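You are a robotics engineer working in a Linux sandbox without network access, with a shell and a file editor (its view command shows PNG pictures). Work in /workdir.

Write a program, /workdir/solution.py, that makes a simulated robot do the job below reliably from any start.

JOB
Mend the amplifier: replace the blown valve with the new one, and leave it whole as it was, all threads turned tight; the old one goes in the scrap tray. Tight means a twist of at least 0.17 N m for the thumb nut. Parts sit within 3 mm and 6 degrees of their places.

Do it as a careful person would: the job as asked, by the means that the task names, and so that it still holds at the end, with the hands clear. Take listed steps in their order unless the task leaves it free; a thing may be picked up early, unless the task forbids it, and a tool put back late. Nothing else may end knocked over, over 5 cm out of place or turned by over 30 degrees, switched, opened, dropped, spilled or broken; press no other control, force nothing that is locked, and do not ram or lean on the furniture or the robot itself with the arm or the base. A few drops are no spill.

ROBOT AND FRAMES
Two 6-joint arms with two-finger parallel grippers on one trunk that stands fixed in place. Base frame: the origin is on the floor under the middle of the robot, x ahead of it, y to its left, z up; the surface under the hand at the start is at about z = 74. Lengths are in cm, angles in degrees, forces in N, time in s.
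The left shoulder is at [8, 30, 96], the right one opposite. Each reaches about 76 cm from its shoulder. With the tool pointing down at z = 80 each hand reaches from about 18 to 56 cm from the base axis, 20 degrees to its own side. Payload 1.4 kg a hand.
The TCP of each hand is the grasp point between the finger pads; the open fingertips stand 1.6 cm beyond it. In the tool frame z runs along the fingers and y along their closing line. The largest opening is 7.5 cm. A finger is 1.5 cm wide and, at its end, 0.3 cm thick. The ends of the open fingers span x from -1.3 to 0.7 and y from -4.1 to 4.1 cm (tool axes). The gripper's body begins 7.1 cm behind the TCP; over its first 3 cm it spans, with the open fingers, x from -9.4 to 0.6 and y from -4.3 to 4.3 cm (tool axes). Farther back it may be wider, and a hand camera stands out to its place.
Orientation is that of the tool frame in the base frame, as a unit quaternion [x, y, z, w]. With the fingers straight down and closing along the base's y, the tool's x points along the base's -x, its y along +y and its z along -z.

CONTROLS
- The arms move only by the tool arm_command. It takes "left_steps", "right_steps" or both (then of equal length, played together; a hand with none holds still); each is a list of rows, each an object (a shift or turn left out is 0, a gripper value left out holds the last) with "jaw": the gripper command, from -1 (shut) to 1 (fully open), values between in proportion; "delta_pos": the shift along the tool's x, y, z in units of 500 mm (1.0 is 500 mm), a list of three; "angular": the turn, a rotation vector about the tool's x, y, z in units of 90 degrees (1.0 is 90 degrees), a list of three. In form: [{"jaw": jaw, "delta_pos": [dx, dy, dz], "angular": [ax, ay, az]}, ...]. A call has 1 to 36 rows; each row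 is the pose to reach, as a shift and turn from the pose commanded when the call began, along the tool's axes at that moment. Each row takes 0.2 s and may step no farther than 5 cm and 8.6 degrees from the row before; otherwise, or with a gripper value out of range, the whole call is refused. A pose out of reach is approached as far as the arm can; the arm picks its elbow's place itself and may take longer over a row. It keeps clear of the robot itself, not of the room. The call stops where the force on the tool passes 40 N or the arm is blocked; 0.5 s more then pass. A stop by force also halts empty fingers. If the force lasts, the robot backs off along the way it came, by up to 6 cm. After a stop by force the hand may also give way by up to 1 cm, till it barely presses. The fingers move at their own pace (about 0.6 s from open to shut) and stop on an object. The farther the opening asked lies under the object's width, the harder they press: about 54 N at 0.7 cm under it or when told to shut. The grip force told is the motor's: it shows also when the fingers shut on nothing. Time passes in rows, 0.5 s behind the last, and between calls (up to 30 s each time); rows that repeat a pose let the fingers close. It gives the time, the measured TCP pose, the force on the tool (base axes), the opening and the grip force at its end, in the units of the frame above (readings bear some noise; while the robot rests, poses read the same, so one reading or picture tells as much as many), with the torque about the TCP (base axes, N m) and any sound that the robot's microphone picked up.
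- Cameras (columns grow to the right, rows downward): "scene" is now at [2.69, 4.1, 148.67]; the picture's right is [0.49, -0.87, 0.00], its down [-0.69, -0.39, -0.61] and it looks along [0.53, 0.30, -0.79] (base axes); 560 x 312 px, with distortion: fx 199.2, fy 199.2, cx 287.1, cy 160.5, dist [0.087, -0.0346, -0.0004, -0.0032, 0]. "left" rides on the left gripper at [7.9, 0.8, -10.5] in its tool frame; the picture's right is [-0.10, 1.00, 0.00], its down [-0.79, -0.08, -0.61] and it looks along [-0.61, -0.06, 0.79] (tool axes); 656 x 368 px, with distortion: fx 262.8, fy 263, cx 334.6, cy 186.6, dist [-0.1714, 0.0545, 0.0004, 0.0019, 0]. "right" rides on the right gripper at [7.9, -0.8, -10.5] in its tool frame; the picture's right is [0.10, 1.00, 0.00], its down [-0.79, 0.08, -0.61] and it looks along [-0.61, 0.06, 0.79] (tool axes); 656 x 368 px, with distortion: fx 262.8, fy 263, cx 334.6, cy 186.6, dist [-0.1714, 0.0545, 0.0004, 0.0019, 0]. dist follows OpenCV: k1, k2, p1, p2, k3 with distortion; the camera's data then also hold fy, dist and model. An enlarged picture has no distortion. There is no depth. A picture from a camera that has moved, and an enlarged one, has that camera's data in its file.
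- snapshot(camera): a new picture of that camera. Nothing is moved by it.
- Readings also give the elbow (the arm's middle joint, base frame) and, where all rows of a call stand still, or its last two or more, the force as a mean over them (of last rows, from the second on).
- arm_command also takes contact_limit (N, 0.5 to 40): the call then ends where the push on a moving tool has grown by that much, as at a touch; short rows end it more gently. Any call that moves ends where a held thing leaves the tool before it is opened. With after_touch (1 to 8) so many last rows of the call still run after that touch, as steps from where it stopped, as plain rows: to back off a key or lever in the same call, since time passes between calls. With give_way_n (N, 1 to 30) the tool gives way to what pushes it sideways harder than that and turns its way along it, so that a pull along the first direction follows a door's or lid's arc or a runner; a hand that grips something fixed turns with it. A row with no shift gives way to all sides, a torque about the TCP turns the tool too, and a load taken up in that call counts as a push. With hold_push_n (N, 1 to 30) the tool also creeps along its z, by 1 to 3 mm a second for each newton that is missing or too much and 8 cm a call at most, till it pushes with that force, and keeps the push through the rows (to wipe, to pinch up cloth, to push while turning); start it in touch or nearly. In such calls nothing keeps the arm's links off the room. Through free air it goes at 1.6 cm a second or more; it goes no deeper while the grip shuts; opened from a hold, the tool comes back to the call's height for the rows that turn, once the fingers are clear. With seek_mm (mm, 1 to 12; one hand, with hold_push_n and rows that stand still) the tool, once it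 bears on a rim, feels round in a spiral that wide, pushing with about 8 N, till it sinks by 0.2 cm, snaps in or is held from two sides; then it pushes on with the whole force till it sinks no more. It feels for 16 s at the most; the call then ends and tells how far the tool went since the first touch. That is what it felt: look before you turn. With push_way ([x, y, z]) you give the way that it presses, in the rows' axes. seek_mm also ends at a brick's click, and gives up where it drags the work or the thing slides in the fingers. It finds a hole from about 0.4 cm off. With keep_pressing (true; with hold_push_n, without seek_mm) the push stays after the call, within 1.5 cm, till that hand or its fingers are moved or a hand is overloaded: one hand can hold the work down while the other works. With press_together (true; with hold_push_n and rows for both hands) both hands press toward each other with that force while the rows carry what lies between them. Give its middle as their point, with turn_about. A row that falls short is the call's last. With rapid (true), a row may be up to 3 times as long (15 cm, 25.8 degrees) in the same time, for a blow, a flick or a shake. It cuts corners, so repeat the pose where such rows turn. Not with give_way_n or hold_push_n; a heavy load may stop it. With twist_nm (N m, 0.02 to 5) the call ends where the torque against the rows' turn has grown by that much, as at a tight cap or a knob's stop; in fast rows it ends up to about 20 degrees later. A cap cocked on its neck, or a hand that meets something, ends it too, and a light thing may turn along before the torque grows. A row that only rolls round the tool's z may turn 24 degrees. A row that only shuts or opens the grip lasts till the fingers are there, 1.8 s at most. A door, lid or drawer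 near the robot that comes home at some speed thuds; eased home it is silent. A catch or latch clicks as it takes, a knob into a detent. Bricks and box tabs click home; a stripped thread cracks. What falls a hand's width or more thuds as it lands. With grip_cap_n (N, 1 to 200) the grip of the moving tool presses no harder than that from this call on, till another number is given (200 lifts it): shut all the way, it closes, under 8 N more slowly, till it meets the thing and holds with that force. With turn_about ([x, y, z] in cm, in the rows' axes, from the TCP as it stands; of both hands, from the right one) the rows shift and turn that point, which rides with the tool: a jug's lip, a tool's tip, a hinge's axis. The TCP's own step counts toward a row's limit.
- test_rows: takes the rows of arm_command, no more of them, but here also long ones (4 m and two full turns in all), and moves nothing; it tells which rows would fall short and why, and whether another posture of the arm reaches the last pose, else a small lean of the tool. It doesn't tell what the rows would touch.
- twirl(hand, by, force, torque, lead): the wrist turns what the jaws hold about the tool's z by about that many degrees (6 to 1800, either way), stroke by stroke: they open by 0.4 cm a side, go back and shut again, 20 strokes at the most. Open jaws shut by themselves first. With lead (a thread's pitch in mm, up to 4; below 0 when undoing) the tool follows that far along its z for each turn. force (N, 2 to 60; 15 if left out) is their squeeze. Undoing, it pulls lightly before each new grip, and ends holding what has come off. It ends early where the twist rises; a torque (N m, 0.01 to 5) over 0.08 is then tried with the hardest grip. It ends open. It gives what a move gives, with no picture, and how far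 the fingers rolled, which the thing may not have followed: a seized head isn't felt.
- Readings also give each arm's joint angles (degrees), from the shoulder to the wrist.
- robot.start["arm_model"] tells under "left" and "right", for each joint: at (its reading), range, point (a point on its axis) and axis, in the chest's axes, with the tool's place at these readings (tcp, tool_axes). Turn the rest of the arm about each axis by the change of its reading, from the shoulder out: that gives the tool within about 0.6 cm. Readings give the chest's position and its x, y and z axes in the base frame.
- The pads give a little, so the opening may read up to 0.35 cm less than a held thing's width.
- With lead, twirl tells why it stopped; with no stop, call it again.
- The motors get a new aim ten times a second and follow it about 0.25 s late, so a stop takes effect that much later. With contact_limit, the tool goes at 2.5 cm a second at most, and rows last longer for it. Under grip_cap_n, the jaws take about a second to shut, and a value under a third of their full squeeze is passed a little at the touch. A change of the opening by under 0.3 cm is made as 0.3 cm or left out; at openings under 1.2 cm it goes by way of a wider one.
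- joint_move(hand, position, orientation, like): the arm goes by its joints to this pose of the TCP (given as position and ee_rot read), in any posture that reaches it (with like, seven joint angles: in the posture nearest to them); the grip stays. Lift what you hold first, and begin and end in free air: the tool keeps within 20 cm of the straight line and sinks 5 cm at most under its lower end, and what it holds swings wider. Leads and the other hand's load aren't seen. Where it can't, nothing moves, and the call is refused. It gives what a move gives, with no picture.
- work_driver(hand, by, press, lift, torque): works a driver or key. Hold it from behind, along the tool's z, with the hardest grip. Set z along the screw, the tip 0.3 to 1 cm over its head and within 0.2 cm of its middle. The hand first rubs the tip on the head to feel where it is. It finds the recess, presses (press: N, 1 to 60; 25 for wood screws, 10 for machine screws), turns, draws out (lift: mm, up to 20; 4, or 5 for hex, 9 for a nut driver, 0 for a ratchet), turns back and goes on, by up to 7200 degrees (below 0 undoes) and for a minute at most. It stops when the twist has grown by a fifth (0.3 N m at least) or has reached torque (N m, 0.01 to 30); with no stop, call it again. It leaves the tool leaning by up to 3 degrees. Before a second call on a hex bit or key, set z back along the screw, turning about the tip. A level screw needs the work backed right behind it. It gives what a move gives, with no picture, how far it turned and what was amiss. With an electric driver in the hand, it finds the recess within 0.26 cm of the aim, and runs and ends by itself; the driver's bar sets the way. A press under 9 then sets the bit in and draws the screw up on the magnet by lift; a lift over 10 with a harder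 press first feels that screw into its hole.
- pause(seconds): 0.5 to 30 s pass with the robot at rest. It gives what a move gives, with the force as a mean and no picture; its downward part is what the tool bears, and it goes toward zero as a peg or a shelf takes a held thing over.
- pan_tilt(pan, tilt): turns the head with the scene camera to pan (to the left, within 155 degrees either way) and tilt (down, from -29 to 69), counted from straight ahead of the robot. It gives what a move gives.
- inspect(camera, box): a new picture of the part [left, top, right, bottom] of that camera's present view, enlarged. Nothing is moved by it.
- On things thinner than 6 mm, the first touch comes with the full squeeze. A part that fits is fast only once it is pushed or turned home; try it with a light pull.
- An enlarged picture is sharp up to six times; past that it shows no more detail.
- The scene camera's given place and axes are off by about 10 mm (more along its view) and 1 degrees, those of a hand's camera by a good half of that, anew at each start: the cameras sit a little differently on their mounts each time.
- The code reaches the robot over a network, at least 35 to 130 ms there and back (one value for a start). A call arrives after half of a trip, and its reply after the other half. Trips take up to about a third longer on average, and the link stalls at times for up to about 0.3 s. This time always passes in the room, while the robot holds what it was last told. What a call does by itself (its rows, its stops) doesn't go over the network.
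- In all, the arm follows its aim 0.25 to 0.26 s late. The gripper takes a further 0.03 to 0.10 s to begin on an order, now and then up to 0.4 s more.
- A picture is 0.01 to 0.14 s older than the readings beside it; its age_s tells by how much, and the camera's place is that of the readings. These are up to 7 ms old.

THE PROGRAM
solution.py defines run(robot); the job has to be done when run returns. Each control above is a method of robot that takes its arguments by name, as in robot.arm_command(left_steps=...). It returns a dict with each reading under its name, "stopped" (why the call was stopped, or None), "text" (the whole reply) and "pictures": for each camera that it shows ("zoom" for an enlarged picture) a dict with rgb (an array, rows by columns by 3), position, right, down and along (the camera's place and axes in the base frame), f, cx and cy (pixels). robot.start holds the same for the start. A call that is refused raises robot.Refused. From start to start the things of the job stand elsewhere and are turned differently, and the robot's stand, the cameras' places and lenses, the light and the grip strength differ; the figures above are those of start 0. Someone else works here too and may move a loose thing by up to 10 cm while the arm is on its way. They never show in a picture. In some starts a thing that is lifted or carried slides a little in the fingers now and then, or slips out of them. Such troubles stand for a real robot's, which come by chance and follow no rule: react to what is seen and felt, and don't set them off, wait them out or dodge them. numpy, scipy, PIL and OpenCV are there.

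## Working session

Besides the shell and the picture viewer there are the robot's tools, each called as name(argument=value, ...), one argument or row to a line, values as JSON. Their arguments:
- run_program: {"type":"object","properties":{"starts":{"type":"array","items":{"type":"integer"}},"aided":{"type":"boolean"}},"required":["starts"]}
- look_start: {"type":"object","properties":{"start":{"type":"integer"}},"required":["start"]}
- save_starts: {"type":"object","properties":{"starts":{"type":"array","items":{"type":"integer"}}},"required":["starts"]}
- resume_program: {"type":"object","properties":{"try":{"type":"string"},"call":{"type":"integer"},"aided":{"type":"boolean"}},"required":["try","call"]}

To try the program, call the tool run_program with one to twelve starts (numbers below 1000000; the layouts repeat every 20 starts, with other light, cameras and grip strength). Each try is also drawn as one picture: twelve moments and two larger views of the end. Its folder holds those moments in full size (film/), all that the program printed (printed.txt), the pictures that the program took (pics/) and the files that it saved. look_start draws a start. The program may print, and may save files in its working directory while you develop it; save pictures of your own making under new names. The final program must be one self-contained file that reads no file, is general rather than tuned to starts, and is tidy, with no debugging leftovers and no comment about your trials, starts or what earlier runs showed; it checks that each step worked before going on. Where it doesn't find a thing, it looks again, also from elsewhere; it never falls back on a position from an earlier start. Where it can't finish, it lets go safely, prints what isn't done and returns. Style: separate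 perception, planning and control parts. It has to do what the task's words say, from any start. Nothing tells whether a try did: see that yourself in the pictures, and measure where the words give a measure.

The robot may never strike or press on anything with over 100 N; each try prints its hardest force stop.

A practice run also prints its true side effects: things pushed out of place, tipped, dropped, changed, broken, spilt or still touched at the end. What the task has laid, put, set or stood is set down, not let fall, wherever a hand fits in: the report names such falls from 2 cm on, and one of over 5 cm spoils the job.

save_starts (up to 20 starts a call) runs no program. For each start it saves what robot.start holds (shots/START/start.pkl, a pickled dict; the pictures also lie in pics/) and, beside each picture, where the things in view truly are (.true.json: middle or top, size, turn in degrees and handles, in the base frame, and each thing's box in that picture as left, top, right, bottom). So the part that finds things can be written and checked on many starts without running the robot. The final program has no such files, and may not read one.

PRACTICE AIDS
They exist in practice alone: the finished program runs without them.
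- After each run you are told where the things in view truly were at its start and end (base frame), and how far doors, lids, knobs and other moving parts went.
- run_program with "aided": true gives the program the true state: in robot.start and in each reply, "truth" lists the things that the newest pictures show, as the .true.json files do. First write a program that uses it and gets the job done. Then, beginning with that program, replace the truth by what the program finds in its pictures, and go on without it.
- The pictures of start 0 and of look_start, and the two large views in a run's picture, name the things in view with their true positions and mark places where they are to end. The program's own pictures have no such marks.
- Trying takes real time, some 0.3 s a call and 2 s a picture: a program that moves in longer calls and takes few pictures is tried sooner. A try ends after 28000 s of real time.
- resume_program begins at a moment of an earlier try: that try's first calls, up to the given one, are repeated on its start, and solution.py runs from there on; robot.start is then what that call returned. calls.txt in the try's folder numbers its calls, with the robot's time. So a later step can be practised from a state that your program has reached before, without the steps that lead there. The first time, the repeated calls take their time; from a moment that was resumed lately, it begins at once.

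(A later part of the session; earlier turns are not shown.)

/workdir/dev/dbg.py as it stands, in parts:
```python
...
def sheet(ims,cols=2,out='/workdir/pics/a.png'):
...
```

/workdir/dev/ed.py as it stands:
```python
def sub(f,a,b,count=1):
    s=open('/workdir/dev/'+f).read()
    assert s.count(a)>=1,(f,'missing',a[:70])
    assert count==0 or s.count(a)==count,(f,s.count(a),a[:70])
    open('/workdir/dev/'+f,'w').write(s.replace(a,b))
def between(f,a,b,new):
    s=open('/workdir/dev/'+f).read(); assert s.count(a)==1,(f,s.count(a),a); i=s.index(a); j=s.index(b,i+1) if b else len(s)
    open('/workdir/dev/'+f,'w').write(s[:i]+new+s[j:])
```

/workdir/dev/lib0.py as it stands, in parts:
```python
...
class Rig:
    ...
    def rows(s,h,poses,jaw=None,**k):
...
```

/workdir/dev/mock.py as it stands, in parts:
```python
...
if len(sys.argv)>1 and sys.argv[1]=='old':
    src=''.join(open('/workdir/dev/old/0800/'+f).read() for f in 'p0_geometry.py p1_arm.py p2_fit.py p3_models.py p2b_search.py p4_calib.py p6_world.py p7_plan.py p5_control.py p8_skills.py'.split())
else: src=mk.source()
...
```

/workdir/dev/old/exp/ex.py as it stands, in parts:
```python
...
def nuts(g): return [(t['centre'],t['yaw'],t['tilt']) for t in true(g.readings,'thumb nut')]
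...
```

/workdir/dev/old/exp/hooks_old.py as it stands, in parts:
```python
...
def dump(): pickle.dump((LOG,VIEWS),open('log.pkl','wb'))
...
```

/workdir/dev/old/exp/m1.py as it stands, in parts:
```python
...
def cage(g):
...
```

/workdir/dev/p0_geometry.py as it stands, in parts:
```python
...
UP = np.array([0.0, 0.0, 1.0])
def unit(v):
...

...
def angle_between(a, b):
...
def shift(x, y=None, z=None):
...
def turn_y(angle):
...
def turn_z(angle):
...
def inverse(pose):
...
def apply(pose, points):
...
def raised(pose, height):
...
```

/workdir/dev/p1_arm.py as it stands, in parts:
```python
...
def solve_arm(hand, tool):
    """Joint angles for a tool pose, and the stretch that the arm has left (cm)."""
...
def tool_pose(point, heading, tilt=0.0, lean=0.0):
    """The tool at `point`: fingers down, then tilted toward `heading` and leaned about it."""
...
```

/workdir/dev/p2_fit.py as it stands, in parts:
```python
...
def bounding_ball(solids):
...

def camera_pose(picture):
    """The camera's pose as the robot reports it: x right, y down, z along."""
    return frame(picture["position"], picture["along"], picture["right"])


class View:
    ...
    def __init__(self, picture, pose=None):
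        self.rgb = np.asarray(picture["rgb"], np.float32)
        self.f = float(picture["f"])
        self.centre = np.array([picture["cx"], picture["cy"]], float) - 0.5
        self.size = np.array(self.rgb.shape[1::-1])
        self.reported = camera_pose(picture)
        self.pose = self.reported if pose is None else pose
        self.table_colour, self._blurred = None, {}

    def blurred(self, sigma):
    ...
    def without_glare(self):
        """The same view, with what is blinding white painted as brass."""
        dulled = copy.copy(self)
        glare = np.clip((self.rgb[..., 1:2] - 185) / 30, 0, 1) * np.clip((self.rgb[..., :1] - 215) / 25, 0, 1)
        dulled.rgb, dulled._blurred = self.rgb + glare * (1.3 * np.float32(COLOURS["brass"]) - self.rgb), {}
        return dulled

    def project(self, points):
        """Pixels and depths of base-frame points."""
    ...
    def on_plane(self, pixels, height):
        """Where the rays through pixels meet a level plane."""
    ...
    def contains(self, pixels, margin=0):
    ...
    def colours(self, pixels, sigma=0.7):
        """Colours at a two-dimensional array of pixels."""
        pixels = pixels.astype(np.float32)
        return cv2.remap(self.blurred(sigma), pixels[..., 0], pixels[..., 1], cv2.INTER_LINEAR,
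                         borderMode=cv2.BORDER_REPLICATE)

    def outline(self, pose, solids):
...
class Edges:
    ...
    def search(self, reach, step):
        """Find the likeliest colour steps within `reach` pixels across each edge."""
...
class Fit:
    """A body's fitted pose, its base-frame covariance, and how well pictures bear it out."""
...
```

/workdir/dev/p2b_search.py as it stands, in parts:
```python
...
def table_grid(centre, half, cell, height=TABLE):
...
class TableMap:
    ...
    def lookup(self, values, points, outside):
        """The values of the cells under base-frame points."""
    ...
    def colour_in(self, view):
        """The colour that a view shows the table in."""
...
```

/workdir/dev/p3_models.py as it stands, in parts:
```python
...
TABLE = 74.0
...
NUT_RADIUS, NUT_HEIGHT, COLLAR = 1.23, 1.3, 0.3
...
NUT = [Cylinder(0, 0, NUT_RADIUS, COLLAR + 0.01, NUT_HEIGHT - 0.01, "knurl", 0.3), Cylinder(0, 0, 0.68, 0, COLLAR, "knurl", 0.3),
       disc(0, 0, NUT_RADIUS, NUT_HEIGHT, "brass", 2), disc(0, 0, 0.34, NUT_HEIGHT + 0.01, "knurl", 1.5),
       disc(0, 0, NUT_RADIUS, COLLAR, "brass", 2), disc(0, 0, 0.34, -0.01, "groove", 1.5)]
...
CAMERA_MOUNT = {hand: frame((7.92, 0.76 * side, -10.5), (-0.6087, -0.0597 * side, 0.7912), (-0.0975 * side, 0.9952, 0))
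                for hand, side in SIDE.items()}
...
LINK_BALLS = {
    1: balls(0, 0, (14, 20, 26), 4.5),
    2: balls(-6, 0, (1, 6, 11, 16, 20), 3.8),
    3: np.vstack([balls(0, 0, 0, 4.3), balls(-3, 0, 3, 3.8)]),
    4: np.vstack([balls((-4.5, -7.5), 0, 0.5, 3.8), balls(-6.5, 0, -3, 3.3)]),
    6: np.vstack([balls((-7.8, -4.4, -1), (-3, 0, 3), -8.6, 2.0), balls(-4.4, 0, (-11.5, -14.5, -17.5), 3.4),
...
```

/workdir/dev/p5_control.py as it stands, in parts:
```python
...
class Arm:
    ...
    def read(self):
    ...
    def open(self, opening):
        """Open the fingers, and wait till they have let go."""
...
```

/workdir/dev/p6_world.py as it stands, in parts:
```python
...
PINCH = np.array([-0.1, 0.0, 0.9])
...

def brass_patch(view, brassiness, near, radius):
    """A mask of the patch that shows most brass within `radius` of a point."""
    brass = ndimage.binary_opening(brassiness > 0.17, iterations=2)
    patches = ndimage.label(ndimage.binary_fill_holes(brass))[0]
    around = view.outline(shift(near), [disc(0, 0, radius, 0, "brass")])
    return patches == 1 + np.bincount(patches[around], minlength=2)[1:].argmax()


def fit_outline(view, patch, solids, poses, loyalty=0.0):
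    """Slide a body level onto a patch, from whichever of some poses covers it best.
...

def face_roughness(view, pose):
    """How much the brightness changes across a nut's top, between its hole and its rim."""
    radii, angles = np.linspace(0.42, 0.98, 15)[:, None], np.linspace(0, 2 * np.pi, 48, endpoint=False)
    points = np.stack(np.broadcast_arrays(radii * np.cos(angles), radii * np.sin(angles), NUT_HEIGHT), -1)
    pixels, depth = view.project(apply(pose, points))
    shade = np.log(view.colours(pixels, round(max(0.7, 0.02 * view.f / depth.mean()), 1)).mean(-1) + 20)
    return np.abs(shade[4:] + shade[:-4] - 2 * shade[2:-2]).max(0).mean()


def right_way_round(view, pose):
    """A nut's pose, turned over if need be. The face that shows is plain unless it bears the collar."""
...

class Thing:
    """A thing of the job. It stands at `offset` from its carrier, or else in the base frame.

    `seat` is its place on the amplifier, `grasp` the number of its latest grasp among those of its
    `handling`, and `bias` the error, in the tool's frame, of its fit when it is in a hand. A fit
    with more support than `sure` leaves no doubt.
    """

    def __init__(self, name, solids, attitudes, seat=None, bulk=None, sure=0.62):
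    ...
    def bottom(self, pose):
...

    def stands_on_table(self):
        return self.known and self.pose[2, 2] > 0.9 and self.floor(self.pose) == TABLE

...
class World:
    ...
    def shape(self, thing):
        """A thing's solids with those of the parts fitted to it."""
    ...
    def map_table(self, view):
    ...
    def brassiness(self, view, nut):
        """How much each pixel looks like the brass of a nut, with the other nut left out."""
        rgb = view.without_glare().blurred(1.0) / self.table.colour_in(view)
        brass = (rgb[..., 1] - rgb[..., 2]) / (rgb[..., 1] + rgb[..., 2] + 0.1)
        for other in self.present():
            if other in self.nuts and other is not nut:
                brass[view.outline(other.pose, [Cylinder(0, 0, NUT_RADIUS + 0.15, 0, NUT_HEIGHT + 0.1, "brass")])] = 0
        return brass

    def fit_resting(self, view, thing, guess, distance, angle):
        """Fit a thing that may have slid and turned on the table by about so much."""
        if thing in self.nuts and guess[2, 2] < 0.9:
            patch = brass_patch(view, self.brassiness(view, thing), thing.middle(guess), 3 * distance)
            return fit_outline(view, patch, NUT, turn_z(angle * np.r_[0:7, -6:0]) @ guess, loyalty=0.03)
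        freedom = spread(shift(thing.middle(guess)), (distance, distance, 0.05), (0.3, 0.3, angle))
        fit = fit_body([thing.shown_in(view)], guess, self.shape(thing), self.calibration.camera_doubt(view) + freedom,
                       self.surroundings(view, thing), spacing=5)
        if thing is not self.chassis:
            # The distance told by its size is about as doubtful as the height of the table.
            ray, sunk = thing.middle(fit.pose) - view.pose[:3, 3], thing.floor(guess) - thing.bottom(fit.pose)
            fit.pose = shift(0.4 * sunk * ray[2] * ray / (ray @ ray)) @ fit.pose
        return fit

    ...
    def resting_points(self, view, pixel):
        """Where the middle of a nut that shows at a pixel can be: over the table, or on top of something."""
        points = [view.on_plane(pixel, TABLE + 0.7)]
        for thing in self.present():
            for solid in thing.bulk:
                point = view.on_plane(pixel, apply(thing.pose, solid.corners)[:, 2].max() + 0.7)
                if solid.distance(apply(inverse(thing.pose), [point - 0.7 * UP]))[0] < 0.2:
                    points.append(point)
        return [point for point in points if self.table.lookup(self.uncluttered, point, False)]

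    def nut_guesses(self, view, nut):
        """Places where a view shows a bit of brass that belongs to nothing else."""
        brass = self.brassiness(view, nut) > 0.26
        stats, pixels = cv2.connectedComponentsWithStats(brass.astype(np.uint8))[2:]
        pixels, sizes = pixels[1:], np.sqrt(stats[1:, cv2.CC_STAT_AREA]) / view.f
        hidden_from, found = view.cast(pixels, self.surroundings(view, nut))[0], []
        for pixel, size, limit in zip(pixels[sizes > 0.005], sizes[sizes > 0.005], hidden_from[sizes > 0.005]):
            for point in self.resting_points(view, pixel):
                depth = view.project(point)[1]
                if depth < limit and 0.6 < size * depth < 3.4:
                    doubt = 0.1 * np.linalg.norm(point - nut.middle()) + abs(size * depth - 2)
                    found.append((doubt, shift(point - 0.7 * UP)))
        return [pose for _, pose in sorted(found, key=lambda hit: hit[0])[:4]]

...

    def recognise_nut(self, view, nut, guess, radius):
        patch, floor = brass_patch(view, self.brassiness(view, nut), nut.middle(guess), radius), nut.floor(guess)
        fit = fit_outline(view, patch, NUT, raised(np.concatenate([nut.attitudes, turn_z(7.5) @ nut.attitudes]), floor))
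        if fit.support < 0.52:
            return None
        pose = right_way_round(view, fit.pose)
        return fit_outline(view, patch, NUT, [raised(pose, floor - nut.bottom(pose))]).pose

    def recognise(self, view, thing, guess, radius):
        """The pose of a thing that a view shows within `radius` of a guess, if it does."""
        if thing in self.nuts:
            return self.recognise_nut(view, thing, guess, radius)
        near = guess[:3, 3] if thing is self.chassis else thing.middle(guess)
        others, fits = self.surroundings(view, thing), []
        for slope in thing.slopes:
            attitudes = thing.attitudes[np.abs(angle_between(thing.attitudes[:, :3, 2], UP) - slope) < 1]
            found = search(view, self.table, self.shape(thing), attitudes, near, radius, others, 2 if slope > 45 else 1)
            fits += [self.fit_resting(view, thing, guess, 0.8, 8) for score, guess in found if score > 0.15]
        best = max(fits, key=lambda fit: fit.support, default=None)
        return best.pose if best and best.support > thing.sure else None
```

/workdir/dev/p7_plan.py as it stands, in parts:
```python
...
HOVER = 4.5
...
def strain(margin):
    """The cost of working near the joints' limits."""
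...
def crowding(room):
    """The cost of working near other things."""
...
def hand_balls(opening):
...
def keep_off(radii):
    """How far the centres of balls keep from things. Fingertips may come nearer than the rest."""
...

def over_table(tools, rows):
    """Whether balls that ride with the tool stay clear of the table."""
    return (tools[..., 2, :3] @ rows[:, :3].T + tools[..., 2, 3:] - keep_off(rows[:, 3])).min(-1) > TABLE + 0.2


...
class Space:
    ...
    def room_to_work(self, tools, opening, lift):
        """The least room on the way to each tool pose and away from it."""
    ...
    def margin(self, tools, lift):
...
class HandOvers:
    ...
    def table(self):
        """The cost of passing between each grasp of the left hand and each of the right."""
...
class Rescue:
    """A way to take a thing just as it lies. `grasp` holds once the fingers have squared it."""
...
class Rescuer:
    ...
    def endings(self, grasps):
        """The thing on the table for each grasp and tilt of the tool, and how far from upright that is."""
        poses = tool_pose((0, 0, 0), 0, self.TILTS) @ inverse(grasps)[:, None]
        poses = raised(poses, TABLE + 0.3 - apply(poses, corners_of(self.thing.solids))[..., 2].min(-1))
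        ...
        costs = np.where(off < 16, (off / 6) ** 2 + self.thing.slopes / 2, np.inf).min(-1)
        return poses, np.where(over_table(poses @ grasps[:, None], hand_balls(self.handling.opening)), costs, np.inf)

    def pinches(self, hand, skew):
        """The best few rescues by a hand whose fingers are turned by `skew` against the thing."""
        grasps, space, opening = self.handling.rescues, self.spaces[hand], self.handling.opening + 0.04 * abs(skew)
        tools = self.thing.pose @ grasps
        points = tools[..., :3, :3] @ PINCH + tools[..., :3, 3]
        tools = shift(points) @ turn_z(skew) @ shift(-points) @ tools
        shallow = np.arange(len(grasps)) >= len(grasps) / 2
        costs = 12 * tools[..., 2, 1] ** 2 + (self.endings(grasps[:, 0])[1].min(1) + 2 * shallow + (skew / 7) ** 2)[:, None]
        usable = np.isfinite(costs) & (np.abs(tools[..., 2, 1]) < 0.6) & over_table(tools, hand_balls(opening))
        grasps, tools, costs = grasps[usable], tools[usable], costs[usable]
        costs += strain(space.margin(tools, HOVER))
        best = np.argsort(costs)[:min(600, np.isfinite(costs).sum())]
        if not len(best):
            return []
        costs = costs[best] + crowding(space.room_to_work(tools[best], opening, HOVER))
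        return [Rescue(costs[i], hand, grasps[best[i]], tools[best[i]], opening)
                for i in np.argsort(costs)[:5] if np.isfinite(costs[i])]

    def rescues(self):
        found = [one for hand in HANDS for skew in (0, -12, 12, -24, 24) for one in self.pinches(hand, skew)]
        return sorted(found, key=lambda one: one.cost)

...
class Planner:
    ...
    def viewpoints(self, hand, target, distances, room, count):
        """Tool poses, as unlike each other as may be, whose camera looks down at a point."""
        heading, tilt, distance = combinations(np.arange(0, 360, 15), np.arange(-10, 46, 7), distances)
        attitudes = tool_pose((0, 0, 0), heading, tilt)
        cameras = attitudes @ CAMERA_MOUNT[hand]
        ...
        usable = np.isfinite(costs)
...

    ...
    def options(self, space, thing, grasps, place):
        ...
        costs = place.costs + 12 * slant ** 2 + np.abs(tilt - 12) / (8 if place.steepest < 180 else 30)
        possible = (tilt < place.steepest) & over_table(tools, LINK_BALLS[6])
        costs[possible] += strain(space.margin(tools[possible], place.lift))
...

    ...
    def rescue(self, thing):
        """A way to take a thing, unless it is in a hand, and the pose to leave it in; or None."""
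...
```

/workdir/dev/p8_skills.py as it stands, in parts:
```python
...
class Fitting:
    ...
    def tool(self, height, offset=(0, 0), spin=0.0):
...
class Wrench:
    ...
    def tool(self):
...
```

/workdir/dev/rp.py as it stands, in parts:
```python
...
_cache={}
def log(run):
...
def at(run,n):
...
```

```bash
cd /workdir/dev; python3 - <<'E'
from ed import *
between('p6_world.py','def brass_patch(','def face_roughness(','''def fit_outline(view, likeness, solids, poses, reach, loyalty=0.0):
    """Slide a small body level, by `reach` at most, till pixels of its colour fill its outline and no more.

    Of several poses, the first is kept unless another has more support by `loyalty`.
    """
    cell, half, middle = 0.06, 3.3, apply(poses[0], bounding_ball(solids)[0])
    pattern, ground = (view.project(table_grid(middle, size, cell, middle[2]))[0] for size in (half, half + reach))
    seen, fits = sample(likeness, ground), []
    for pose in poses:
        outline = view.outline(pose, solids)
        inside = sample(outline, pattern) > 0.5
        ring = ndimage.binary_dilation(inside, iterations=7) & ~inside
        template = inside / max(inside.sum(), 1) - ring / max(ring.sum(), 1)
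        scores = cv2.matchTemplate(seen, np.float32(template), cv2.TM_CCORR)
        slide = cell * (np.array(np.unravel_index(scores.argmax(), scores.shape)) - len(scores) // 2)
        fits.append(Fit(shift(*slide, 0) @ pose, support=scores.max(), amount=np.sqrt(outline.sum())))
    return max(fits, key=lambda fit: fit.support + loyalty * (fit is fits[0]))


''')
sub('p2_fit.py','''        pixels = pixels.astype(np.float32)
        return cv2.remap(self.blurred(sigma), pixels[..., 0], pixels[..., 1], cv2.INTER_LINEAR,
                         borderMode=cv2.BORDER_REPLICATE)
''','''        return sample(self.blurred(sigma), pixels)
''')
sub('p2_fit.py','''def camera_pose(picture):''','''def sample(image, pixels):
    """An image's values at a two-dimensional array of pixels."""
    return cv2.remap(np.asarray(image, np.float32), np.float32(pixels), None, cv2.INTER_LINEAR,
                     borderMode=cv2.BORDER_REPLICATE)


def camera_pose(picture):''')
sub('p6_world.py','''        brass = (rgb[..., 1] - rgb[..., 2]) / (rgb[..., 1] + rgb[..., 2] + 0.1)
''','''        brass = np.clip(5 * (rgb[..., 1] - rgb[..., 2]) / (rgb[..., 1] + rgb[..., 2] + 0.1) - 0.5, 0, 1)
''')
sub('p6_world.py','brass = self.brassiness(view, nut) > 0.26','brass = self.brassiness(view, nut) > 0.8')
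sub('p6_world.py','''            patch = brass_patch(view, self.brassiness(view, thing), thing.middle(guess), 3 * distance)
            return fit_outline(view, patch, NUT, turn_z(angle * np.r_[0:7, -6:0]) @ guess, loyalty=0.03)
''','''            middle = thing.middle(guess)
            poses = shift(middle) @ turn_z(angle * np.r_[0:7, -6:0]) @ shift(-middle) @ guess
            return fit_outline(view, self.brassiness(view, thing), NUT, poses, 3 * distance, loyalty=0.02)
''')
between('p6_world.py','    def recognise_nut(','    def recognise(','''    def recognise_nut(self, view, nut, guess, radius):
        brass, floor, pose = self.brassiness(view, nut), nut.floor(guess), guess
        attitudes = np.concatenate([nut.attitudes, turn_z(7.5) @ nut.attitudes])
        for reach in (radius, 0.6):
            fit = fit_outline(view, brass, NUT, shift(*nut.middle(pose)[:2], floor) @ attitudes, reach)
            pose = fit.pose
        if fit.support < 0.62:
            return None
        pose = right_way_round(view, pose)
        return fit_outline(view, brass, NUT, [raised(pose, floor - nut.bottom(pose))], 0.6).pose

''')
sub('p6_world.py','''        return [point for point in points if self.table.lookup(self.uncluttered, point, False)]''','''        return [point for point in points if self.table.lookup(self.uncluttered & (self.table.inland > 0), point, False)]''')
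E
cat > nut3.py <<'E'
exec(open('/workdir/dev/rp.py').read())
import rp
rng=np.random.default_rng(0); good=[];bad=[]
for run in sys.argv[1:]:
    L,V,S=log(run)
    for v in V:
        st=v['state']['things'][1]
        if st[1] is not None or v['n']<90: continue
        J,w=at(run,v['n']); W=J.world; nut=W.nuts[0]
        if w.f<1.5*(199 if w.camera=='scene' else 263): continue
        ts=[t for r in L[max(v['n']-40,0):v['n']] for t in r[2].get('truth') or [] if t['name']=='guard cage' and 'centre' in t]
        off=W.cage.pose[:3,3]-ts[-1]['centre']; off[2]=0
        tn=[t for t in w.truth or [] if t['name']=='thumb nut' and 'centre' in t and t['centre'][2]<77]
        c=w.on_plane(w.size/2,74.7)
        if tn and w.contains(w.project(tn[0]['centre']+off)[0],30):
            t=tn[0]; g=shift(*(t['centre']+off+rng.normal(0,.6,3))[:2],74); lab='pos'
        elif w.camera=='scene' or not tn: g=shift(*c[:2],74); t=None; lab='neg'
        else: continue
        if lab=='neg' and rng.random()<0.6: continue
        t0=time.time()
        br=W.brassiness(w,nut); att=np.concatenate([nut.attitudes, turn_z(7.5) @ nut.attitudes]); p=g
        for r in (2.5,.6):
            f=fit_outline(w,br,NUT,shift(*nut.middle(p)[:2],74)@att,r); p=f.pose
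        p2=right_way_round(w,p)
        if t is None: bad.append((f.support,run[-2:],w.n,w.camera))
        else:
            tilt=angle_between(p2[:3,2],UP); good.append((f.support,run[-2:],w.n,w.camera,round(tilt),t['tilt'],np.round(nut.middle(p2)-off-t['centre'],2),round(np.linalg.norm(w.pose[:3,3]-t['centre'])),round(time.time()-t0,2)))
    _cache.clear()
good.sort(key=lambda x:x[0]); bad.sort(key=lambda x:-x[0])
print(len(good),len(bad),np.percentile([g[0] for g in good],[5,25,50,75]))
for g in good[:14]: print(g)
print('wrong attitude')
for g in good:
    if abs(g[4]-g[5])>20: print(g)
print('neg')
for b in bad[:10]: print(b)
E
sed -i '/^import rp/d' nut3.py; OMP_NUM_THREADS=1 python3 nut3.py 034_start60 034_start62 034_start64 034_start70 034_start72 034_start78 2>&1 | sed 's/np.float32//; s/array//'
```

```text
194 71 [0.74 0.82 0.9  0.93]
((0.0), '62', 524, 'scene', 0, 180, ([-3.97, -3.62, 74.05]), 158, 0.15)
((0.59227246), '60', 215, 'left', 90, 180, ([-0.85,  0.75,  0.63]), 17, 0.18)
((0.67853034), '64', 235, 'right', 0, 0, ([-0.07,  0.17,  0.05]), 13, 0.16)
((0.70611405), '70', 190, 'scene', 90, 180, ([-0.56,  0.53,  0.63]), 94, 0.15)
((0.71900624), '70', 129, 'scene', 90, 180, ([-0.57,  0.57,  0.63]), 94, 0.15)
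((0.7198967), '70', 172, 'scene', 90, 180, ([-0.55,  0.5 ,  0.63]), 94, 0.16)
((0.72227114), '70', 181, 'scene', 90, 180, ([-0.51,  0.47,  0.63]), 94, 0.15)
((0.72524476), '70', 140, 'scene', 90, 180, ([-0.55,  0.49,  0.63]), 94, 0.16)
((0.7306275), '70', 156, 'scene', 90, 180, ([-0.65,  0.65,  0.63]), 94, 0.15)
((0.73426604), '72', 134, 'scene', 90, 90, ([-0.19, -0.01,  0.03]), 91, 0.15)
((0.73573714), '70', 155, 'scene', 90, 180, ([-0.61,  0.67,  0.63]), 94, 0.15)
((0.73799944), '70', 154, 'scene', 90, 180, ([-0.65,  0.7 ,  0.63]), 94, 0.16)
((0.7382097), '72', 205, 'left', 90, 90, ([-0.28,  0.03,  0.03]), 25, 0.15)
((0.74024886), '62', 108, 'left', 0, 0, ([-0.2 , -0.01,  0.05]), 26, 0.16)
wrong attitude
((0.0), '62', 524, 'scene', 0, 180, ([-3.97, -3.62, 74.05]), 158, 0.15)
((0.59227246), '60', 215, 'left', 90, 180, ([-0.85,  0.75,  0.63]), 17, 0.18)
((0.70611405), '70', 190, 'scene', 90, 180, ([-0.56,  0.53,  0.63]), 94, 0.15)
((0.71900624), '70', 129, 'scene', 90, 180, ([-0.57,  0.57,  0.63]), 94, 0.15)
((0.7198967), '70', 172, 'scene', 90, 180, ([-0.55,  0.5 ,  0.63]), 94, 0.16)
((0.72227114), '70', 181, 'scene', 90, 180, ([-0.51,  0.47,  0.63]), 94, 0.15)
((0.72524476), '70', 140, 'scene', 90, 180, ([-0.55,  0.49,  0.63]), 94, 0.16)
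((0.7306275), '70', 156, 'scene', 90, 180, ([-0.65,  0.65,  0.63]), 94, 0.15)
((0.73573714), '70', 155, 'scene', 90, 180, ([-0.61,  0.67,  0.63]), 94, 0.15)
((0.73799944), '70', 154, 'scene', 90, 180, ([-0.65,  0.7 ,  0.63]), 94, 0.16)
((0.75429577), '64', 469, 'scene', 90, 180, ([-0.72,  0.57,  0.63]), 96, 0.15)
((0.75650704), '64', 456, 'scene', 90, 180, ([-0.65,  0.6 ,  0.63]), 96, 0.15)
((0.7589582), '64', 478, 'scene', 90, 180, ([-0.69,  0.58,  0.63]), 96, 0.15)
((0.76768553), '64', 487, 'scene', 90, 180, ([-0.79,  0.55,  0.63]), 96, 0.15)
((0.7790003), '64', 457, 'scene', 90, 180, ([-0.79,  0.6 ,  0.63]), 96, 0.15)
((0.79519016), '62', 116, 'left', 90, 0, ([-0.73,  0.37,  0.63]), 17, 0.15)
((0.81422913), '64', 162, 'scene', 90, 180, ([-0.5 , -0.05,  0.63]), 88, 0.15)
((0.8155727), '64', 358, 'scene', 90, 180, ([-0.55, -0.05,  0.63]), 87, 0.16)
((0.8197402), '62', 119, 'left', 90, 0, ([-0.91,  0.17,  0.63]), 16, 0.14)
((0.8295912), '64', 254, 'scene', 0, 180, ([ 0.15, -0.06, -0.25]), 87, 0.15)
((0.8919425), '62', 229, 'left', 90, 0, ([-0.5 ,  0.1 ,  0.63]), 18, 0.14)
((0.8924156), '62', 137, 'left', 90, 0, ([-0.52,  0.23,  0.63]), 18, 0.16)
((0.89498883), '72', 176, 'left', 90, 0, ([-0.08, -0.22,  0.63]), 20, 0.16)
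((0.91742766), '62', 231, 'left', 90, 0, ([-0.39,  0.18,  0.63]), 17, 0.14)
neg
((0.65380114), '62', 525, 'scene')
((0.6312001), '62', 449, 'scene')
((0.56231016), '62', 432, 'scene')
((0.5606691), '62', 263, 'scene')
((0.5600677), '62', 421, 'scene')
((0.55842066), '62', 504, 'scene')
((0.5577419), '62', 162, 'scene')
((0.550765), '62', 439, 'scene')
((0.5461987), '62', 362, 'scene')
((0.5450672), '62', 522, 'scene')
```

```bash
cd /workdir/dev; grep -n "CAMERA_MOUNT =" -A4 p*.py; grep -n "def turn_y" -A6 p0_geometry.py; cat > t.py <<'E'
exec(open('/workdir/dev/rp.py').read())
for t in (-30,0,30): print(t,(tool_pose((0,0,0),0,t)@CAMERA_MOUNT['left'])[:3,2:].T, tool_pose((0,0,0),0,t)[:3,2], solve_arm('left',tool_pose((45,30,80),0,t))[0])
import re
for run in ('034_start60','034_start64','034_start72','034_start70'):
    L,V,S=log(run); tr=open('/workdir/runs/%s/trace.txt'%run).read()
    ns=[int(m) for m in re.findall(r'^ *(\d+) .*find_near\((?:left|right), thumb',tr,re.M)]
    print(run,[(v['n'],round(angle_between(v['pose'][:3,2],-UP))) for v in V if v['n'] in ns])
E
OMP_NUM_THREADS=1 python3 t.py
```

```text
p3_models.py:75:CAMERA_MOUNT = {hand: frame((7.92, 0.76 * side, -10.5), (-0.6087, -0.0597 * side, 0.7912), (-0.0975 * side, 0.9952, 0))
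p3_models.py-76-                for hand, side in SIDE.items()}
p3_models.py-77-
p3_models.py-78-
p3_models.py-79-def finger_solids(opening):
71:def turn_y(angle):
72-    return turn_in_plane(angle, 2, 0)
73-
74-
75-def turn_z(angle):
76-    return turn_in_plane(angle, 0, 1)
77-
-30 [[ 0.13 -0.06 -0.99]
 [-1.61  0.76 13.05]] [-0.5   0.   -0.87] [  0.    87.17  13.76 109.07   0.     0.  ]
0 [[ 0.61 -0.06 -0.79]
 [-7.92  0.76 10.5 ]] [ 0.  0. -1.] [ 0.   44.71 84.23 51.06  0.    0.  ]
30 [[  0.92  -0.06  -0.38]
 [-12.11   0.76   5.13]] [ 0.5   0.   -0.87] [  0.    23.19 123.73   3.07   0.     0.  ]
034_start60 [(110, 29), (137, 28), (159, 29), (177, 28), (206, 29), (238, 28), (256, 29), (275, 28), (328, 36), (362, 29)]
034_start64 [(165, 49), (188, 42), (208, 42), (227, 43), (257, 28), (281, 49), (285, 19), (289, 18), (293, 23), (309, 28), (330, 42), (361, 28), (386, 49), (405, 43), (429, 42), (459, 63)]
034_start72 [(107, 42), (137, 28), (159, 28), (176, 42), (205, 49), (207, 28), (228, 49), (236, 83), (237, 83), (250, 49), (258, 83), (271, 49), (279, 83)]
034_start70 [(162, 57)]
```

```bash
cd /workdir/dev; cat > nut4.py <<'E'
exec(open('/workdir/dev/rp.py').read())
def hole(view,pose):
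    facing = unit(apply(inverse(pose), view.pose[:3, 3]))[2]
    radii, angles = np.array([0.24,0.44,0.6])[:, None], np.linspace(0, 2 * np.pi, 32, endpoint=False)
    points = np.stack(np.broadcast_arrays(radii * np.cos(angles), radii * np.sin(angles), NUT_HEIGHT*(facing>0)), -1)
    pixels, depth = view.project(apply(pose, points))
    shade = np.log(view.colours(pixels, 1.0).mean(-1) + 20)
    return np.median(np.abs(shade[0]-shade[1])-np.abs(shade[1]-shade[2]))
rng=np.random.default_rng(0); rows=[]
for run in sys.argv[1:]:
    L,V,S=log(run)
    for v in V:
        st=v['state']['things'][1]
        if st[1] is not None or v['n']<90 or v['camera']=='scene' or v['f']<1.5*263: continue
        J,w=at(run,v['n']); W=J.world; nut=W.nuts[0]
        ts=[t for r in L[max(v['n']-40,0):v['n']] for t in r[2].get('truth') or [] if t['name']=='guard cage' and 'centre' in t]
        if not ts: continue
        off=W.cage.pose[:3,3]-ts[-1]['centre']; off[2]=0
        tn=[t for t in w.truth or [] if t['name']=='thumb nut' and 'centre' in t and t['centre'][2]<77]
        if not(tn and w.contains(w.project(tn[0]['centre']+off)[0],30)): continue
        t=tn[0]; g=shift(*(t['centre']+off+rng.normal(0,.6,3))[:2],74)
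        br=W.brassiness(w,nut); att=np.concatenate([nut.attitudes, turn_z(7.5) @ nut.attitudes]); p=g
        p=fit_outline(w,br,NUT,shift(*nut.middle(p)[:2],74)@att,2.5).pose
        out=[]
        for slope in nut.slopes:
            f=fit_outline(w,br,NUT,shift(*nut.middle(p)[:2],74)@att[np.abs(angle_between(att[:,:3,2],UP)-slope)<1],1.2)
            q=right_way_round(w,f.pose); q=fit_outline(w,br,NUT,[raised(q,74-nut.bottom(q))],.6).pose
            out.append((f.support,hole(w,q),angle_between(q[:3,2],UP),face_roughness(w,f.pose)))
        rows.append((run[-2:],w.n,t['tilt'],angle_between(unit(w.pose[:3,3]-nut.middle(p)),UP),np.array(out)))
    _cache.clear()
pickle.dump(rows,open('/tmp/rows.pkl','wb'))
for wgt in (0,0.2,0.4,0.8):
    wrong=[r for r in rows if abs(r[4][np.argmax(r[4][:,0]+wgt*np.clip(r[4][:,1],0,.25)),2]-r[2])>20]
    print(wgt,len(rows),[(r[0],r[1]) for r in wrong])
for r in rows:
    o=r[4]; s=np.sort([max(o[0,0],o[2,0]),o[1,0]])
    if s[1]-s[0]<0.06 or abs(o[o[:,0].argmax(),2]-r[2])>20: print(r[0],r[1],r[2],round(r[3]),o[:,0],o[:,1],o[:,2])
E
OMP_NUM_THREADS=1 python3 nut4.py 034_start60 034_start62 034_start64 034_start66 034_start70 034_start72 034_start73 034_start78 2>&1 | tail -70
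```

```text
0 240 [('60', 215), ('62', 119), ('62', 229), ('64', 330), ('72', 107), ('73', 172), ('73', 200), ('73', 267), ('73', 297), ('73', 387)]
0.2 240 [('60', 215), ('73', 200), ('73', 267), ('73', 297), ('73', 387)]
0.4 240 [('60', 215)]
0.8 240 []
60 179 0 40 [0.94 0.91 0.89] [1.03 0.   1.03] [ 0. 90.  0.]
60 182 0 42 [0.94 0.9  0.9 ] [1.04 0.02 1.04] [ 0. 90.  0.]
60 215 180 4 [0.56 0.6  0.57] [0.62 0.21 0.62] [180.  90. 180.]
60 277 0 39 [0.94 0.9  0.89] [0.96 0.   0.96] [ 0. 90.  0.]
60 280 0 43 [0.93 0.89 0.89] [1.01 0.01 1.01] [ 0. 90.  0.]
60 368 0 38 [0.94 0.9  0.91] [1.03 0.   1.03] [ 0. 90.  0.]
60 371 0 42 [0.94 0.9  0.9 ] [1.07 0.02 1.07] [ 0. 90.  0.]
62 108 0 50 [0.75 0.7  0.72] [ 0.64 -0.    0.64] [ 0. 90.  0.]
62 116 0 62 [0.67 0.64 0.63] [0.56 0.01 0.56] [ 0. 90.  0.]
62 119 0 68 [0.65 0.65 0.6 ] [0.43 0.01 0.01] [  0.  90. 180.]
62 137 0 42 [0.92 0.92 0.86] [1.05 0.   1.05] [ 0. 90.  0.]
62 140 0 45 [0.92 0.89 0.86] [1.09 0.   1.09] [ 0. 90.  0.]
62 229 0 41 [0.89 0.89 0.83] [1.06 0.   1.06] [ 0. 90.  0.]
62 231 0 45 [0.92 0.91 0.84] [1.11 0.   1.11] [ 0. 90.  0.]
64 330 0 43 [0.9  0.91 0.84] [1.07 0.01 1.03] [ 0. 90.  0.]
64 429 0 43 [0.94 0.91 0.91] [0.82 0.   0.82] [ 0. 90.  0.]
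66 174 0 36 [0.94 0.89 0.88] [ 0.68 -0.    0.68] [ 0. 90.  0.]
66 177 0 40 [0.9  0.9  0.82] [0.69 0.03 0.7 ] [ 0. 90.  0.]
66 270 0 37 [0.92 0.88 0.88] [ 0.9  -0.01  0.9 ] [ 0. 90.  0.]
66 273 0 41 [0.93 0.9  0.85] [1.   0.02 1.  ] [ 0. 90.  0.]
66 382 0 37 [0.94 0.89 0.86] [ 0.97 -0.01  0.97] [ 0. 90.  0.]
66 385 0 42 [0.92 0.92 0.84] [0.96 0.01 0.96] [ 0. 90.  0.]
66 472 0 37 [0.94 0.89 0.87] [ 0.9 -0.   0.9] [ 0. 90.  0.]
66 475 0 40 [0.9  0.9  0.83] [0.99 0.02 0.99] [ 0. 90.  0.]
72 107 0 42 [0.92 0.93 0.87] [0.68 0.   0.68] [ 0. 90.  0.]
72 113 0 39 [0.94 0.91 0.88] [0.57 0.   0.57] [ 0. 90.  0.]
72 116 0 43 [0.93 0.9  0.86] [0.51 0.   0.51] [ 0. 90.  0.]
72 176 0 42 [0.9  0.9  0.83] [0.65 0.01 0.63] [ 0. 90.  0.]
72 178 0 40 [0.93 0.92 0.88] [0.66 0.01 0.66] [ 0. 90.  0.]
72 181 0 43 [0.94 0.9  0.86] [0.69 0.01 0.69] [ 0. 90.  0.]
73 106 180 40 [0.95 0.93 0.93] [0.55 0.02 0.54] [180.  90. 180.]
73 169 0 39 [0.91 0.9  0.86] [ 0.93 -0.    0.93] [ 0. 90.  0.]
73 172 0 43 [0.9  0.92 0.83] [1. 0. 1.] [ 0. 90.  0.]
73 200 180 3 [0.32 0.38 0.32] [0.75 0.   0.75] [180.  90. 180.]
73 264 0 38 [0.91 0.87 0.84] [ 0.86 -0.01  0.88] [ 0. 90.  0.]
73 267 0 43 [0.85 0.9  0.76] [0.93 0.01 0.94] [ 0. 90.  0.]
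73 294 0 39 [0.89 0.89 0.82] [ 0.86 -0.01  0.9 ] [ 0. 90.  0.]
73 297 0 43 [0.83 0.89 0.73] [0.94 0.02 0.  ] [  0.  90. 180.]
73 328 180 3 [0.56 0.53 0.57] [0.77 0.02 0.74] [180.  90. 180.]
73 384 0 39 [0.9  0.88 0.83] [ 0.82 -0.01  0.83] [ 0. 90.  0.]
73 387 0 44 [0.85 0.91 0.76] [ 0.96 -0.    0.  ] [  0.  90. 180.]
78 111 0 37 [0.93 0.87 0.89] [ 0.96 -0.01  0.96] [ 0. 90.  0.]
78 114 0 42 [0.93 0.91 0.86] [1.01 0.01 1.01] [ 0. 90.  0.]
78 212 0 42 [0.92 0.91 0.86] [ 0.97 -0.    0.97] [ 0. 90.  0.]
78 266 180 44 [0.94 0.91 0.95] [0.58 0.02 0.6 ] [180.  90. 180.]
78 326 180 42 [0.94 0.92 0.95] [0.65 0.03 0.46] [180.  90. 180.]
78 468 180 43 [0.94 0.92 0.95] [0.46 0.01 0.62] [180.  90. 180.]
```

```bash
cd /workdir/dev; cat > t.py <<'E'
exec(open('/workdir/dev/rp.py').read())
ims=[]
for run,n in (('034_start73',200),('034_start60',215),('034_start73',328),('034_start62',116)):
    J,w=at(run,n); W=J.world; nut=W.nuts[0]
    b=W.brassiness(w,nut); print(W.table.colour_in(w)); 
    ims.append(cv2.resize(w.rgb.astype(np.uint8)[...,::-1],None,fx=.6,fy=.6)); ims.append(cv2.resize(np.dstack([b*255]*3).astype(np.uint8),None,fx=.6,fy=.6))
    c=w.project(nut.middle())[0].astype(int); print(w.rgb[c[1]-50:c[1]+51:25,c[0]-50:c[0]+51:25].reshape(-1,3).astype(int).tolist())
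sheet(ims,4)
E
OMP_NUM_THREADS=1 python3 t.py
```

```text
[106.88  97.36  86.24]
[[108, 95, 82], [223, 214, 187], [225, 217, 194], [223, 216, 196], [167, 152, 132], [227, 218, 176], [224, 216, 183], [223, 217, 192], [224, 217, 194], [222, 213, 183], [224, 217, 168], [224, 217, 178], [74, 58, 43], [80, 52, 23], [223, 215, 167], [226, 217, 155], [223, 215, 171], [92, 76, 61], [90, 60, 34], [221, 207, 122], [224, 217, 142], [223, 216, 158], [225, 217, 171], [225, 210, 129], [224, 199, 101]]
[135.68 128.77 122.  ]
[[226, 223, 156], [226, 224, 185], [225, 221, 195], [226, 223, 208], [227, 224, 217], [226, 223, 152], [226, 224, 180], [93, 60, 25], [225, 221, 198], [226, 223, 207], [227, 221, 144], [143, 121, 68], [86, 75, 69], [98, 57, 8], [227, 222, 187], [225, 216, 131], [226, 221, 140], [226, 217, 141], [226, 223, 155], [226, 219, 139], [224, 211, 123], [227, 211, 115], [226, 206, 107], [227, 213, 119], [228, 197, 92]]
[104.53  95.31  84.57]
[[183, 170, 127], [228, 221, 181], [227, 218, 190], [229, 222, 199], [227, 219, 196], [227, 219, 159], [227, 221, 180], [230, 222, 194], [225, 218, 188], [231, 225, 193], [227, 220, 155], [226, 213, 176], [86, 73, 63], [108, 64, 11], [225, 217, 175], [228, 219, 147], [229, 221, 172], [84, 72, 60], [228, 214, 142], [229, 220, 153], [228, 215, 132], [227, 220, 153], [231, 219, 141], [227, 199, 96], [229, 211, 116]]
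[56.24 49.13 39.11]
[[20, 17, 8], [5, 3, 2], [13, 6, 0], [15, 12, 9], [22, 17, 13], [56, 38, 5], [49, 32, 2], [45, 28, 1], [47, 31, 4], [49, 31, 4], [63, 43, 8], [55, 37, 4], [49, 32, 5], [52, 34, 5], [51, 34, 5], [67, 45, 7], [63, 35, 1], [64, 37, 4], [62, 36, 2], [60, 35, 2], [60, 35, 2], [61, 34, 1], [10, 1, 0], [59, 33, 0], [52, 28, 0]]
```

View /workdir/pics/a.png

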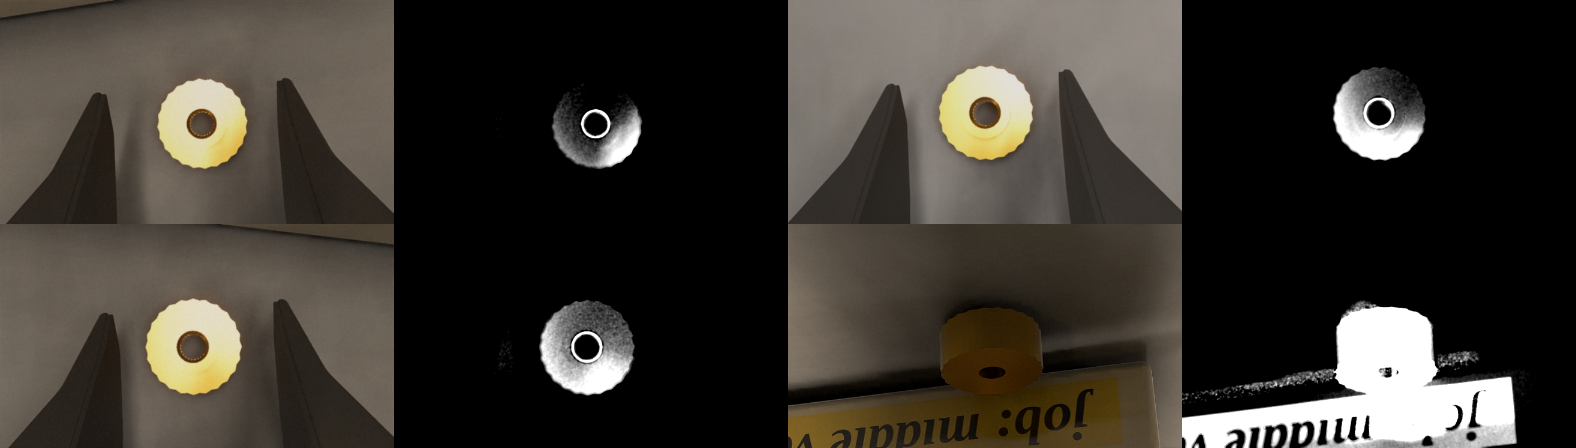

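```bash
cd /workdir/dev; python3 - <<'E'
from ed import *
sub('p2_fit.py','(self.rgb[..., 1:2] - 185) / 30, 0, 1) * np.clip((self.rgb[..., :1] - 215) / 25, 0, 1)','(self.rgb[..., 1:2] - 180) / 25, 0, 1) * np.clip((self.rgb[..., :1] - 198) / 20, 0, 1)')
between('p6_world.py','def face_roughness(','class Thing:','''def face_shades(view, pose, radii):
    """Brightness along circles on the face of a nut that a view shows, and how squarely it shows the top."""
    facing, angles = unit(apply(inverse(pose), view.pose[:3, 3]))[2], np.linspace(0, 2 * np.pi, 48, endpoint=False)
    x, y = np.outer(radii, np.cos(angles)), np.outer(radii, np.sin(angles))
    pixels, depth = view.project(apply(pose, np.dstack([x, y, 0 * x + NUT_HEIGHT * (facing > 0)])))
    return np.log(view.colours(pixels, round(max(0.7, 0.02 * view.f / depth.mean()), 1)).mean(-1) + 20), facing


def hole_contrast(view, pose):
    """How well the rim of a nut's hole shows where a pose has it."""
    (inner, outer, face), _ = face_shades(view, pose, (0.24, 0.44, 0.6))
    return np.median(np.abs(inner - outer) - np.abs(outer - face))


def right_way_round(view, pose):
    """A nut's pose, turned over if need be. The face that shows is plain unless it bears the collar."""
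    over, radii = shift(0, 0, NUT_HEIGHT + COLLAR) @ turn_y(180), np.linspace(0.42, 0.98, 15)
    facing = face_shades(view, pose, radii)[1]
    if abs(facing) < 0.42:
        return pose
    top_shown = pose if facing > 0 else pose @ over
    shade = face_shades(view, top_shown, radii)[0]
    roughness = np.abs(shade[4:] + shade[:-4] - 2 * shade[2:-2]).max(0).mean()
    return top_shown if roughness < 0.15 else top_shown @ over


''')
between('p6_world.py','    def recognise_nut(','    def recognise(','''    def recognise_nut(self, view, nut, guess, radius):
        brass, floor, fits = self.brassiness(view, nut), nut.floor(guess), []
        found = fit_outline(view, brass, NUT, shift(*nut.middle(guess)[:2], floor) @ nut.attitudes, radius)
        for attitudes in nut.ways_to_rest() if found.support > 0.5 else ():
            poses = shift(*nut.middle(found.pose)[:2], floor) @ np.concatenate([attitudes, turn_z(7.5) @ attitudes])
            pose = right_way_round(view, fit_outline(view, brass, NUT, poses, 1.2).pose)
            fits.append(fit_outline(view, brass, NUT, [raised(pose, floor - nut.bottom(pose))], 0.6))
        best = max(fits, key=lambda fit: fit.support + np.clip(hole_contrast(view, fit.pose), 0, 0.2), default=found)
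        return best.pose if best.support > 0.6 else None

''')
sub('p6_world.py','''        for slope in thing.slopes:
            attitudes = thing.attitudes[np.abs(angle_between(thing.attitudes[:, :3, 2], UP) - slope) < 1]
            found = search(view, self.table, self.shape(thing), attitudes, near, radius, others, 2 if slope > 45 else 1)
''','''        for attitudes in thing.ways_to_rest():
            count = 2 if attitudes[0, 2, 2] < 0.7 else 1
            found = search(view, self.table, self.shape(thing), attitudes, near, radius, others, count)
''')
sub('p6_world.py','''    def stands_on_table(self):''','''    def ways_to_rest(self):
        """Its attitudes, in groups of the same slope."""
        return [self.attitudes[np.abs(angle_between(self.attitudes[:, :3, 2], UP) - slope) < 1] for slope in self.slopes]

    def stands_on_table(self):''')
# rescue: fingertips are raised off the table where need be
between('p7_plan.py','def over_table(','# ====','''def sunk(tools, rows):
    """How much too near the table balls come that ride with the tool."""
    return TABLE + 0.2 - (tools[..., 2, :3] @ rows[:, :3].T + tools[..., 2, 3:] - keep_off(rows[:, 3])).min(-1)


''')
sub('p7_plan.py','np.where(over_table(poses @ grasps[:, None], hand_balls(self.handling.opening)), costs, np.inf)','np.where(sunk(poses @ grasps[:, None], hand_balls(self.handling.opening)) < 0, costs, np.inf)')
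sub('p7_plan.py','& over_table(tools, LINK_BALLS[6])','& (sunk(tools, LINK_BALLS[6]) < 0)')
between('p7_plan.py','    def pinches(self, hand, skew):','    def rescues(self):','''    def pinches(self, hand, skew):
        """The best few rescues by a hand whose fingers are turned by `skew` against the thing."""
        grasps, space, opening = self.handling.rescues, self.spaces[hand], self.handling.opening + 0.04 * abs(skew)
        square = self.thing.pose @ grasps
        points = square[..., :3, :3] @ PINCH + square[..., :3, 3]
        tools = shift(points) @ turn_z(skew) @ shift(-points) @ square
        rises, slants = np.maximum(sunk(tools, hand_balls(opening)) + 0.05, 0), np.abs(tools[..., 2, 1])
        shallow = np.arange(len(grasps)) >= len(grasps) / 2
        costs = (self.endings(grasps[:, 0])[1].min(1) + 2 * shallow)[:, None] + (skew / 7) ** 2
        costs = costs + 12 * slants ** 2 + 15 * rises
        usable = np.isfinite(costs) & (slants < 0.6) & (rises < 0.55)
        square, tools = (raised(poses[usable], rises[usable]) for poses in (square, tools))
        costs = costs[usable] + strain(space.margin(tools, HOVER))
        best = np.argsort(costs)[:min(600, np.isfinite(costs).sum())]
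        if not len(best):
            return []
        costs = costs[best] + crowding(space.room_to_work(tools[best], opening, HOVER))
        return [Rescue(costs[i], hand, inverse(self.thing.pose) @ square[best[i]], tools[best[i]], opening)
                for i in np.argsort(costs)[:5] if np.isfinite(costs[i])]

''')
sub('p7_plan.py','np.arange(-10, 46, 7), distances','np.arange(-24, 46, 7), distances')
E
grep -n "over_table" p*.py; cat > nut5.py <<'E'
exec(open('/workdir/dev/rp.py').read())
rng=np.random.default_rng(0); rows=[]; neg=[]
for run in sys.argv[1:]:
    L,V,S=log(run)
    for v in V:
        st=v['state']['things'][1]
        if st[1] is not None or v['n']<90 or v['f']<1.5*(199 if v['camera']=='scene' else 263): continue
        J,w=at(run,v['n']); W=J.world; nut=W.nuts[0]
        ts=[t for r in L[max(v['n']-40,0):v['n']] for t in r[2].get('truth') or [] if t['name']=='guard cage' and 'centre' in t]
        if not ts: continue
        off=W.cage.pose[:3,3]-ts[-1]['centre']; off[2]=0
        tn=[t for t in w.truth or [] if t['name']=='thumb nut' and 'centre' in t and 70<t['centre'][2]<77]
        if not(tn and w.contains(w.project(tn[0]['centre']+off)[0],30)):
            if (not tn or w.camera=='scene') and rng.random()<.4: neg.append((run[-2:],w.n,W.recognise_nut(w,nut,shift(*w.on_plane(w.size/2,74.7)[:2],74),2.5) is not None))
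            continue
        t=tn[0]; g=shift(*(t['centre']+off+rng.normal(0,.6,3))[:2],74)
        p=W.recognise_nut(w,nut,g,2.5)
        f=None if p is None else W.fit_resting(w,nut,shift(*rng.normal(0,.3,2),0)@p,.6,4)
        rows.append((run[-2:],w.n,w.camera,t['tilt'],None if p is None else round(angle_between(p[:3,2],UP)),f and round(float(f.support),2),f and round(np.linalg.norm(nut.middle(f.pose)-nut.middle(p)),2)))
    _cache.clear()
print(len(rows),len(neg),[n for n in neg if n[2]])
print([r for r in rows if r[4] is None or abs(r[4]-r[3])>20])
print([r for r in rows if r[4] is not None and r[2]!='scene' and (r[5]<0.72 or r[6]>0.25)])
E
OMP_NUM_THREADS=1 python3 nut5.py 034_start60 034_start62 034_start64 034_start66 034_start70 034_start72 034_start73 034_start78 2>&1 | sed 's/np.float64//g'; cat > t.py <<'E'
exec(open('/workdir/dev/rp.py').read())
for run,n in (('034_start64',489),('034_start70',192),('034_start72',211),('034_start60',113)):
    J,w=at(run,n); W=J.world; nut=W.nuts[0]; W.map_table(w); t=time.time(); r=J.planner.rescue(nut)
    print(run,nut.middle(),time.time()-t, r and (r[0].hand,r[0].cost,apply(r[0].grasp,PINCH),angle_between(r[0].tool[:3,2],-UP),r[1][:3,2:].T))
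E
OMP_NUM_THREADS=1 python3 t.py
```

```text
300 109 [('62', 449, True), ('62', 487, True), ('62', 525, True), ('62', 572, True)]
[('64', 162, 'scene', 180, 0, 1.0, (0.05)), ('64', 254, 'scene', 180, 0, 0.95, (0.05)), ('64', 309, 'right', 90, None, None, None), ('64', 358, 'scene', 180, 0, 0.95, (0.05)), ('64', 456, 'scene', 180, 90, 0.75, (0.03)), ('64', 469, 'scene', 180, 90, 0.76, (0.08)), ('64', 478, 'scene', 180, 90, 0.74, (0.13)), ('64', 487, 'scene', 180, 90, 0.75, (0.05)), ('70', 129, 'scene', 180, 0, 1.0, (0.11)), ('70', 140, 'scene', 180, 0, 1.0, (0.07)), ('70', 172, 'scene', 180, 0, 1.0, (0.1)), ('70', 181, 'scene', 180, 0, 1.0, (0.1)), ('70', 190, 'scene', 180, 0, 1.0, (0.04)), ('73', 132, 'left', 90, None, None, None)]
[('60', 182, 'left', 0, 0, 0.97, (0.27)), ('60', 338, 'left', 0, 0, 0.87, (0.31)), ('64', 227, 'left', 0, 0, 0.83, (0.33)), ('64', 336, 'right', 0, 0, 0.95, (0.26)), ('64', 429, 'left', 0, 0, 0.97, (0.29)), ('72', 214, 'right', 90, 90, 0.71, (0.06)), ('72', 234, 'right', 90, 90, 0.69, (0.07)), ('72', 256, 'right', 90, 90, 0.68, (0.03)), ('72', 277, 'right', 90, 90, 0.7, (0.01)), ('73', 297, 'left', 0, 0, 0.97, (0.29))]
034_start64 [64.29 -4.22 74.66] 0.5080766677856445 None
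034_start70 [ 56.65 -15.62  74.66] 2.2964138984680176 None
034_start72 [34.37 21.12 75.23] 2.679328203201294 ('right', np.float64(5.028459243308169), array([0. , 0. , 0.8]), np.float64(45.00000000000001), array([[ 0.15, -0.09,  0.98],
       [33.76,  6.85, 74.42]]))
034_start60 [43.68 41.46 75.23] 0.648740291595459 None
```

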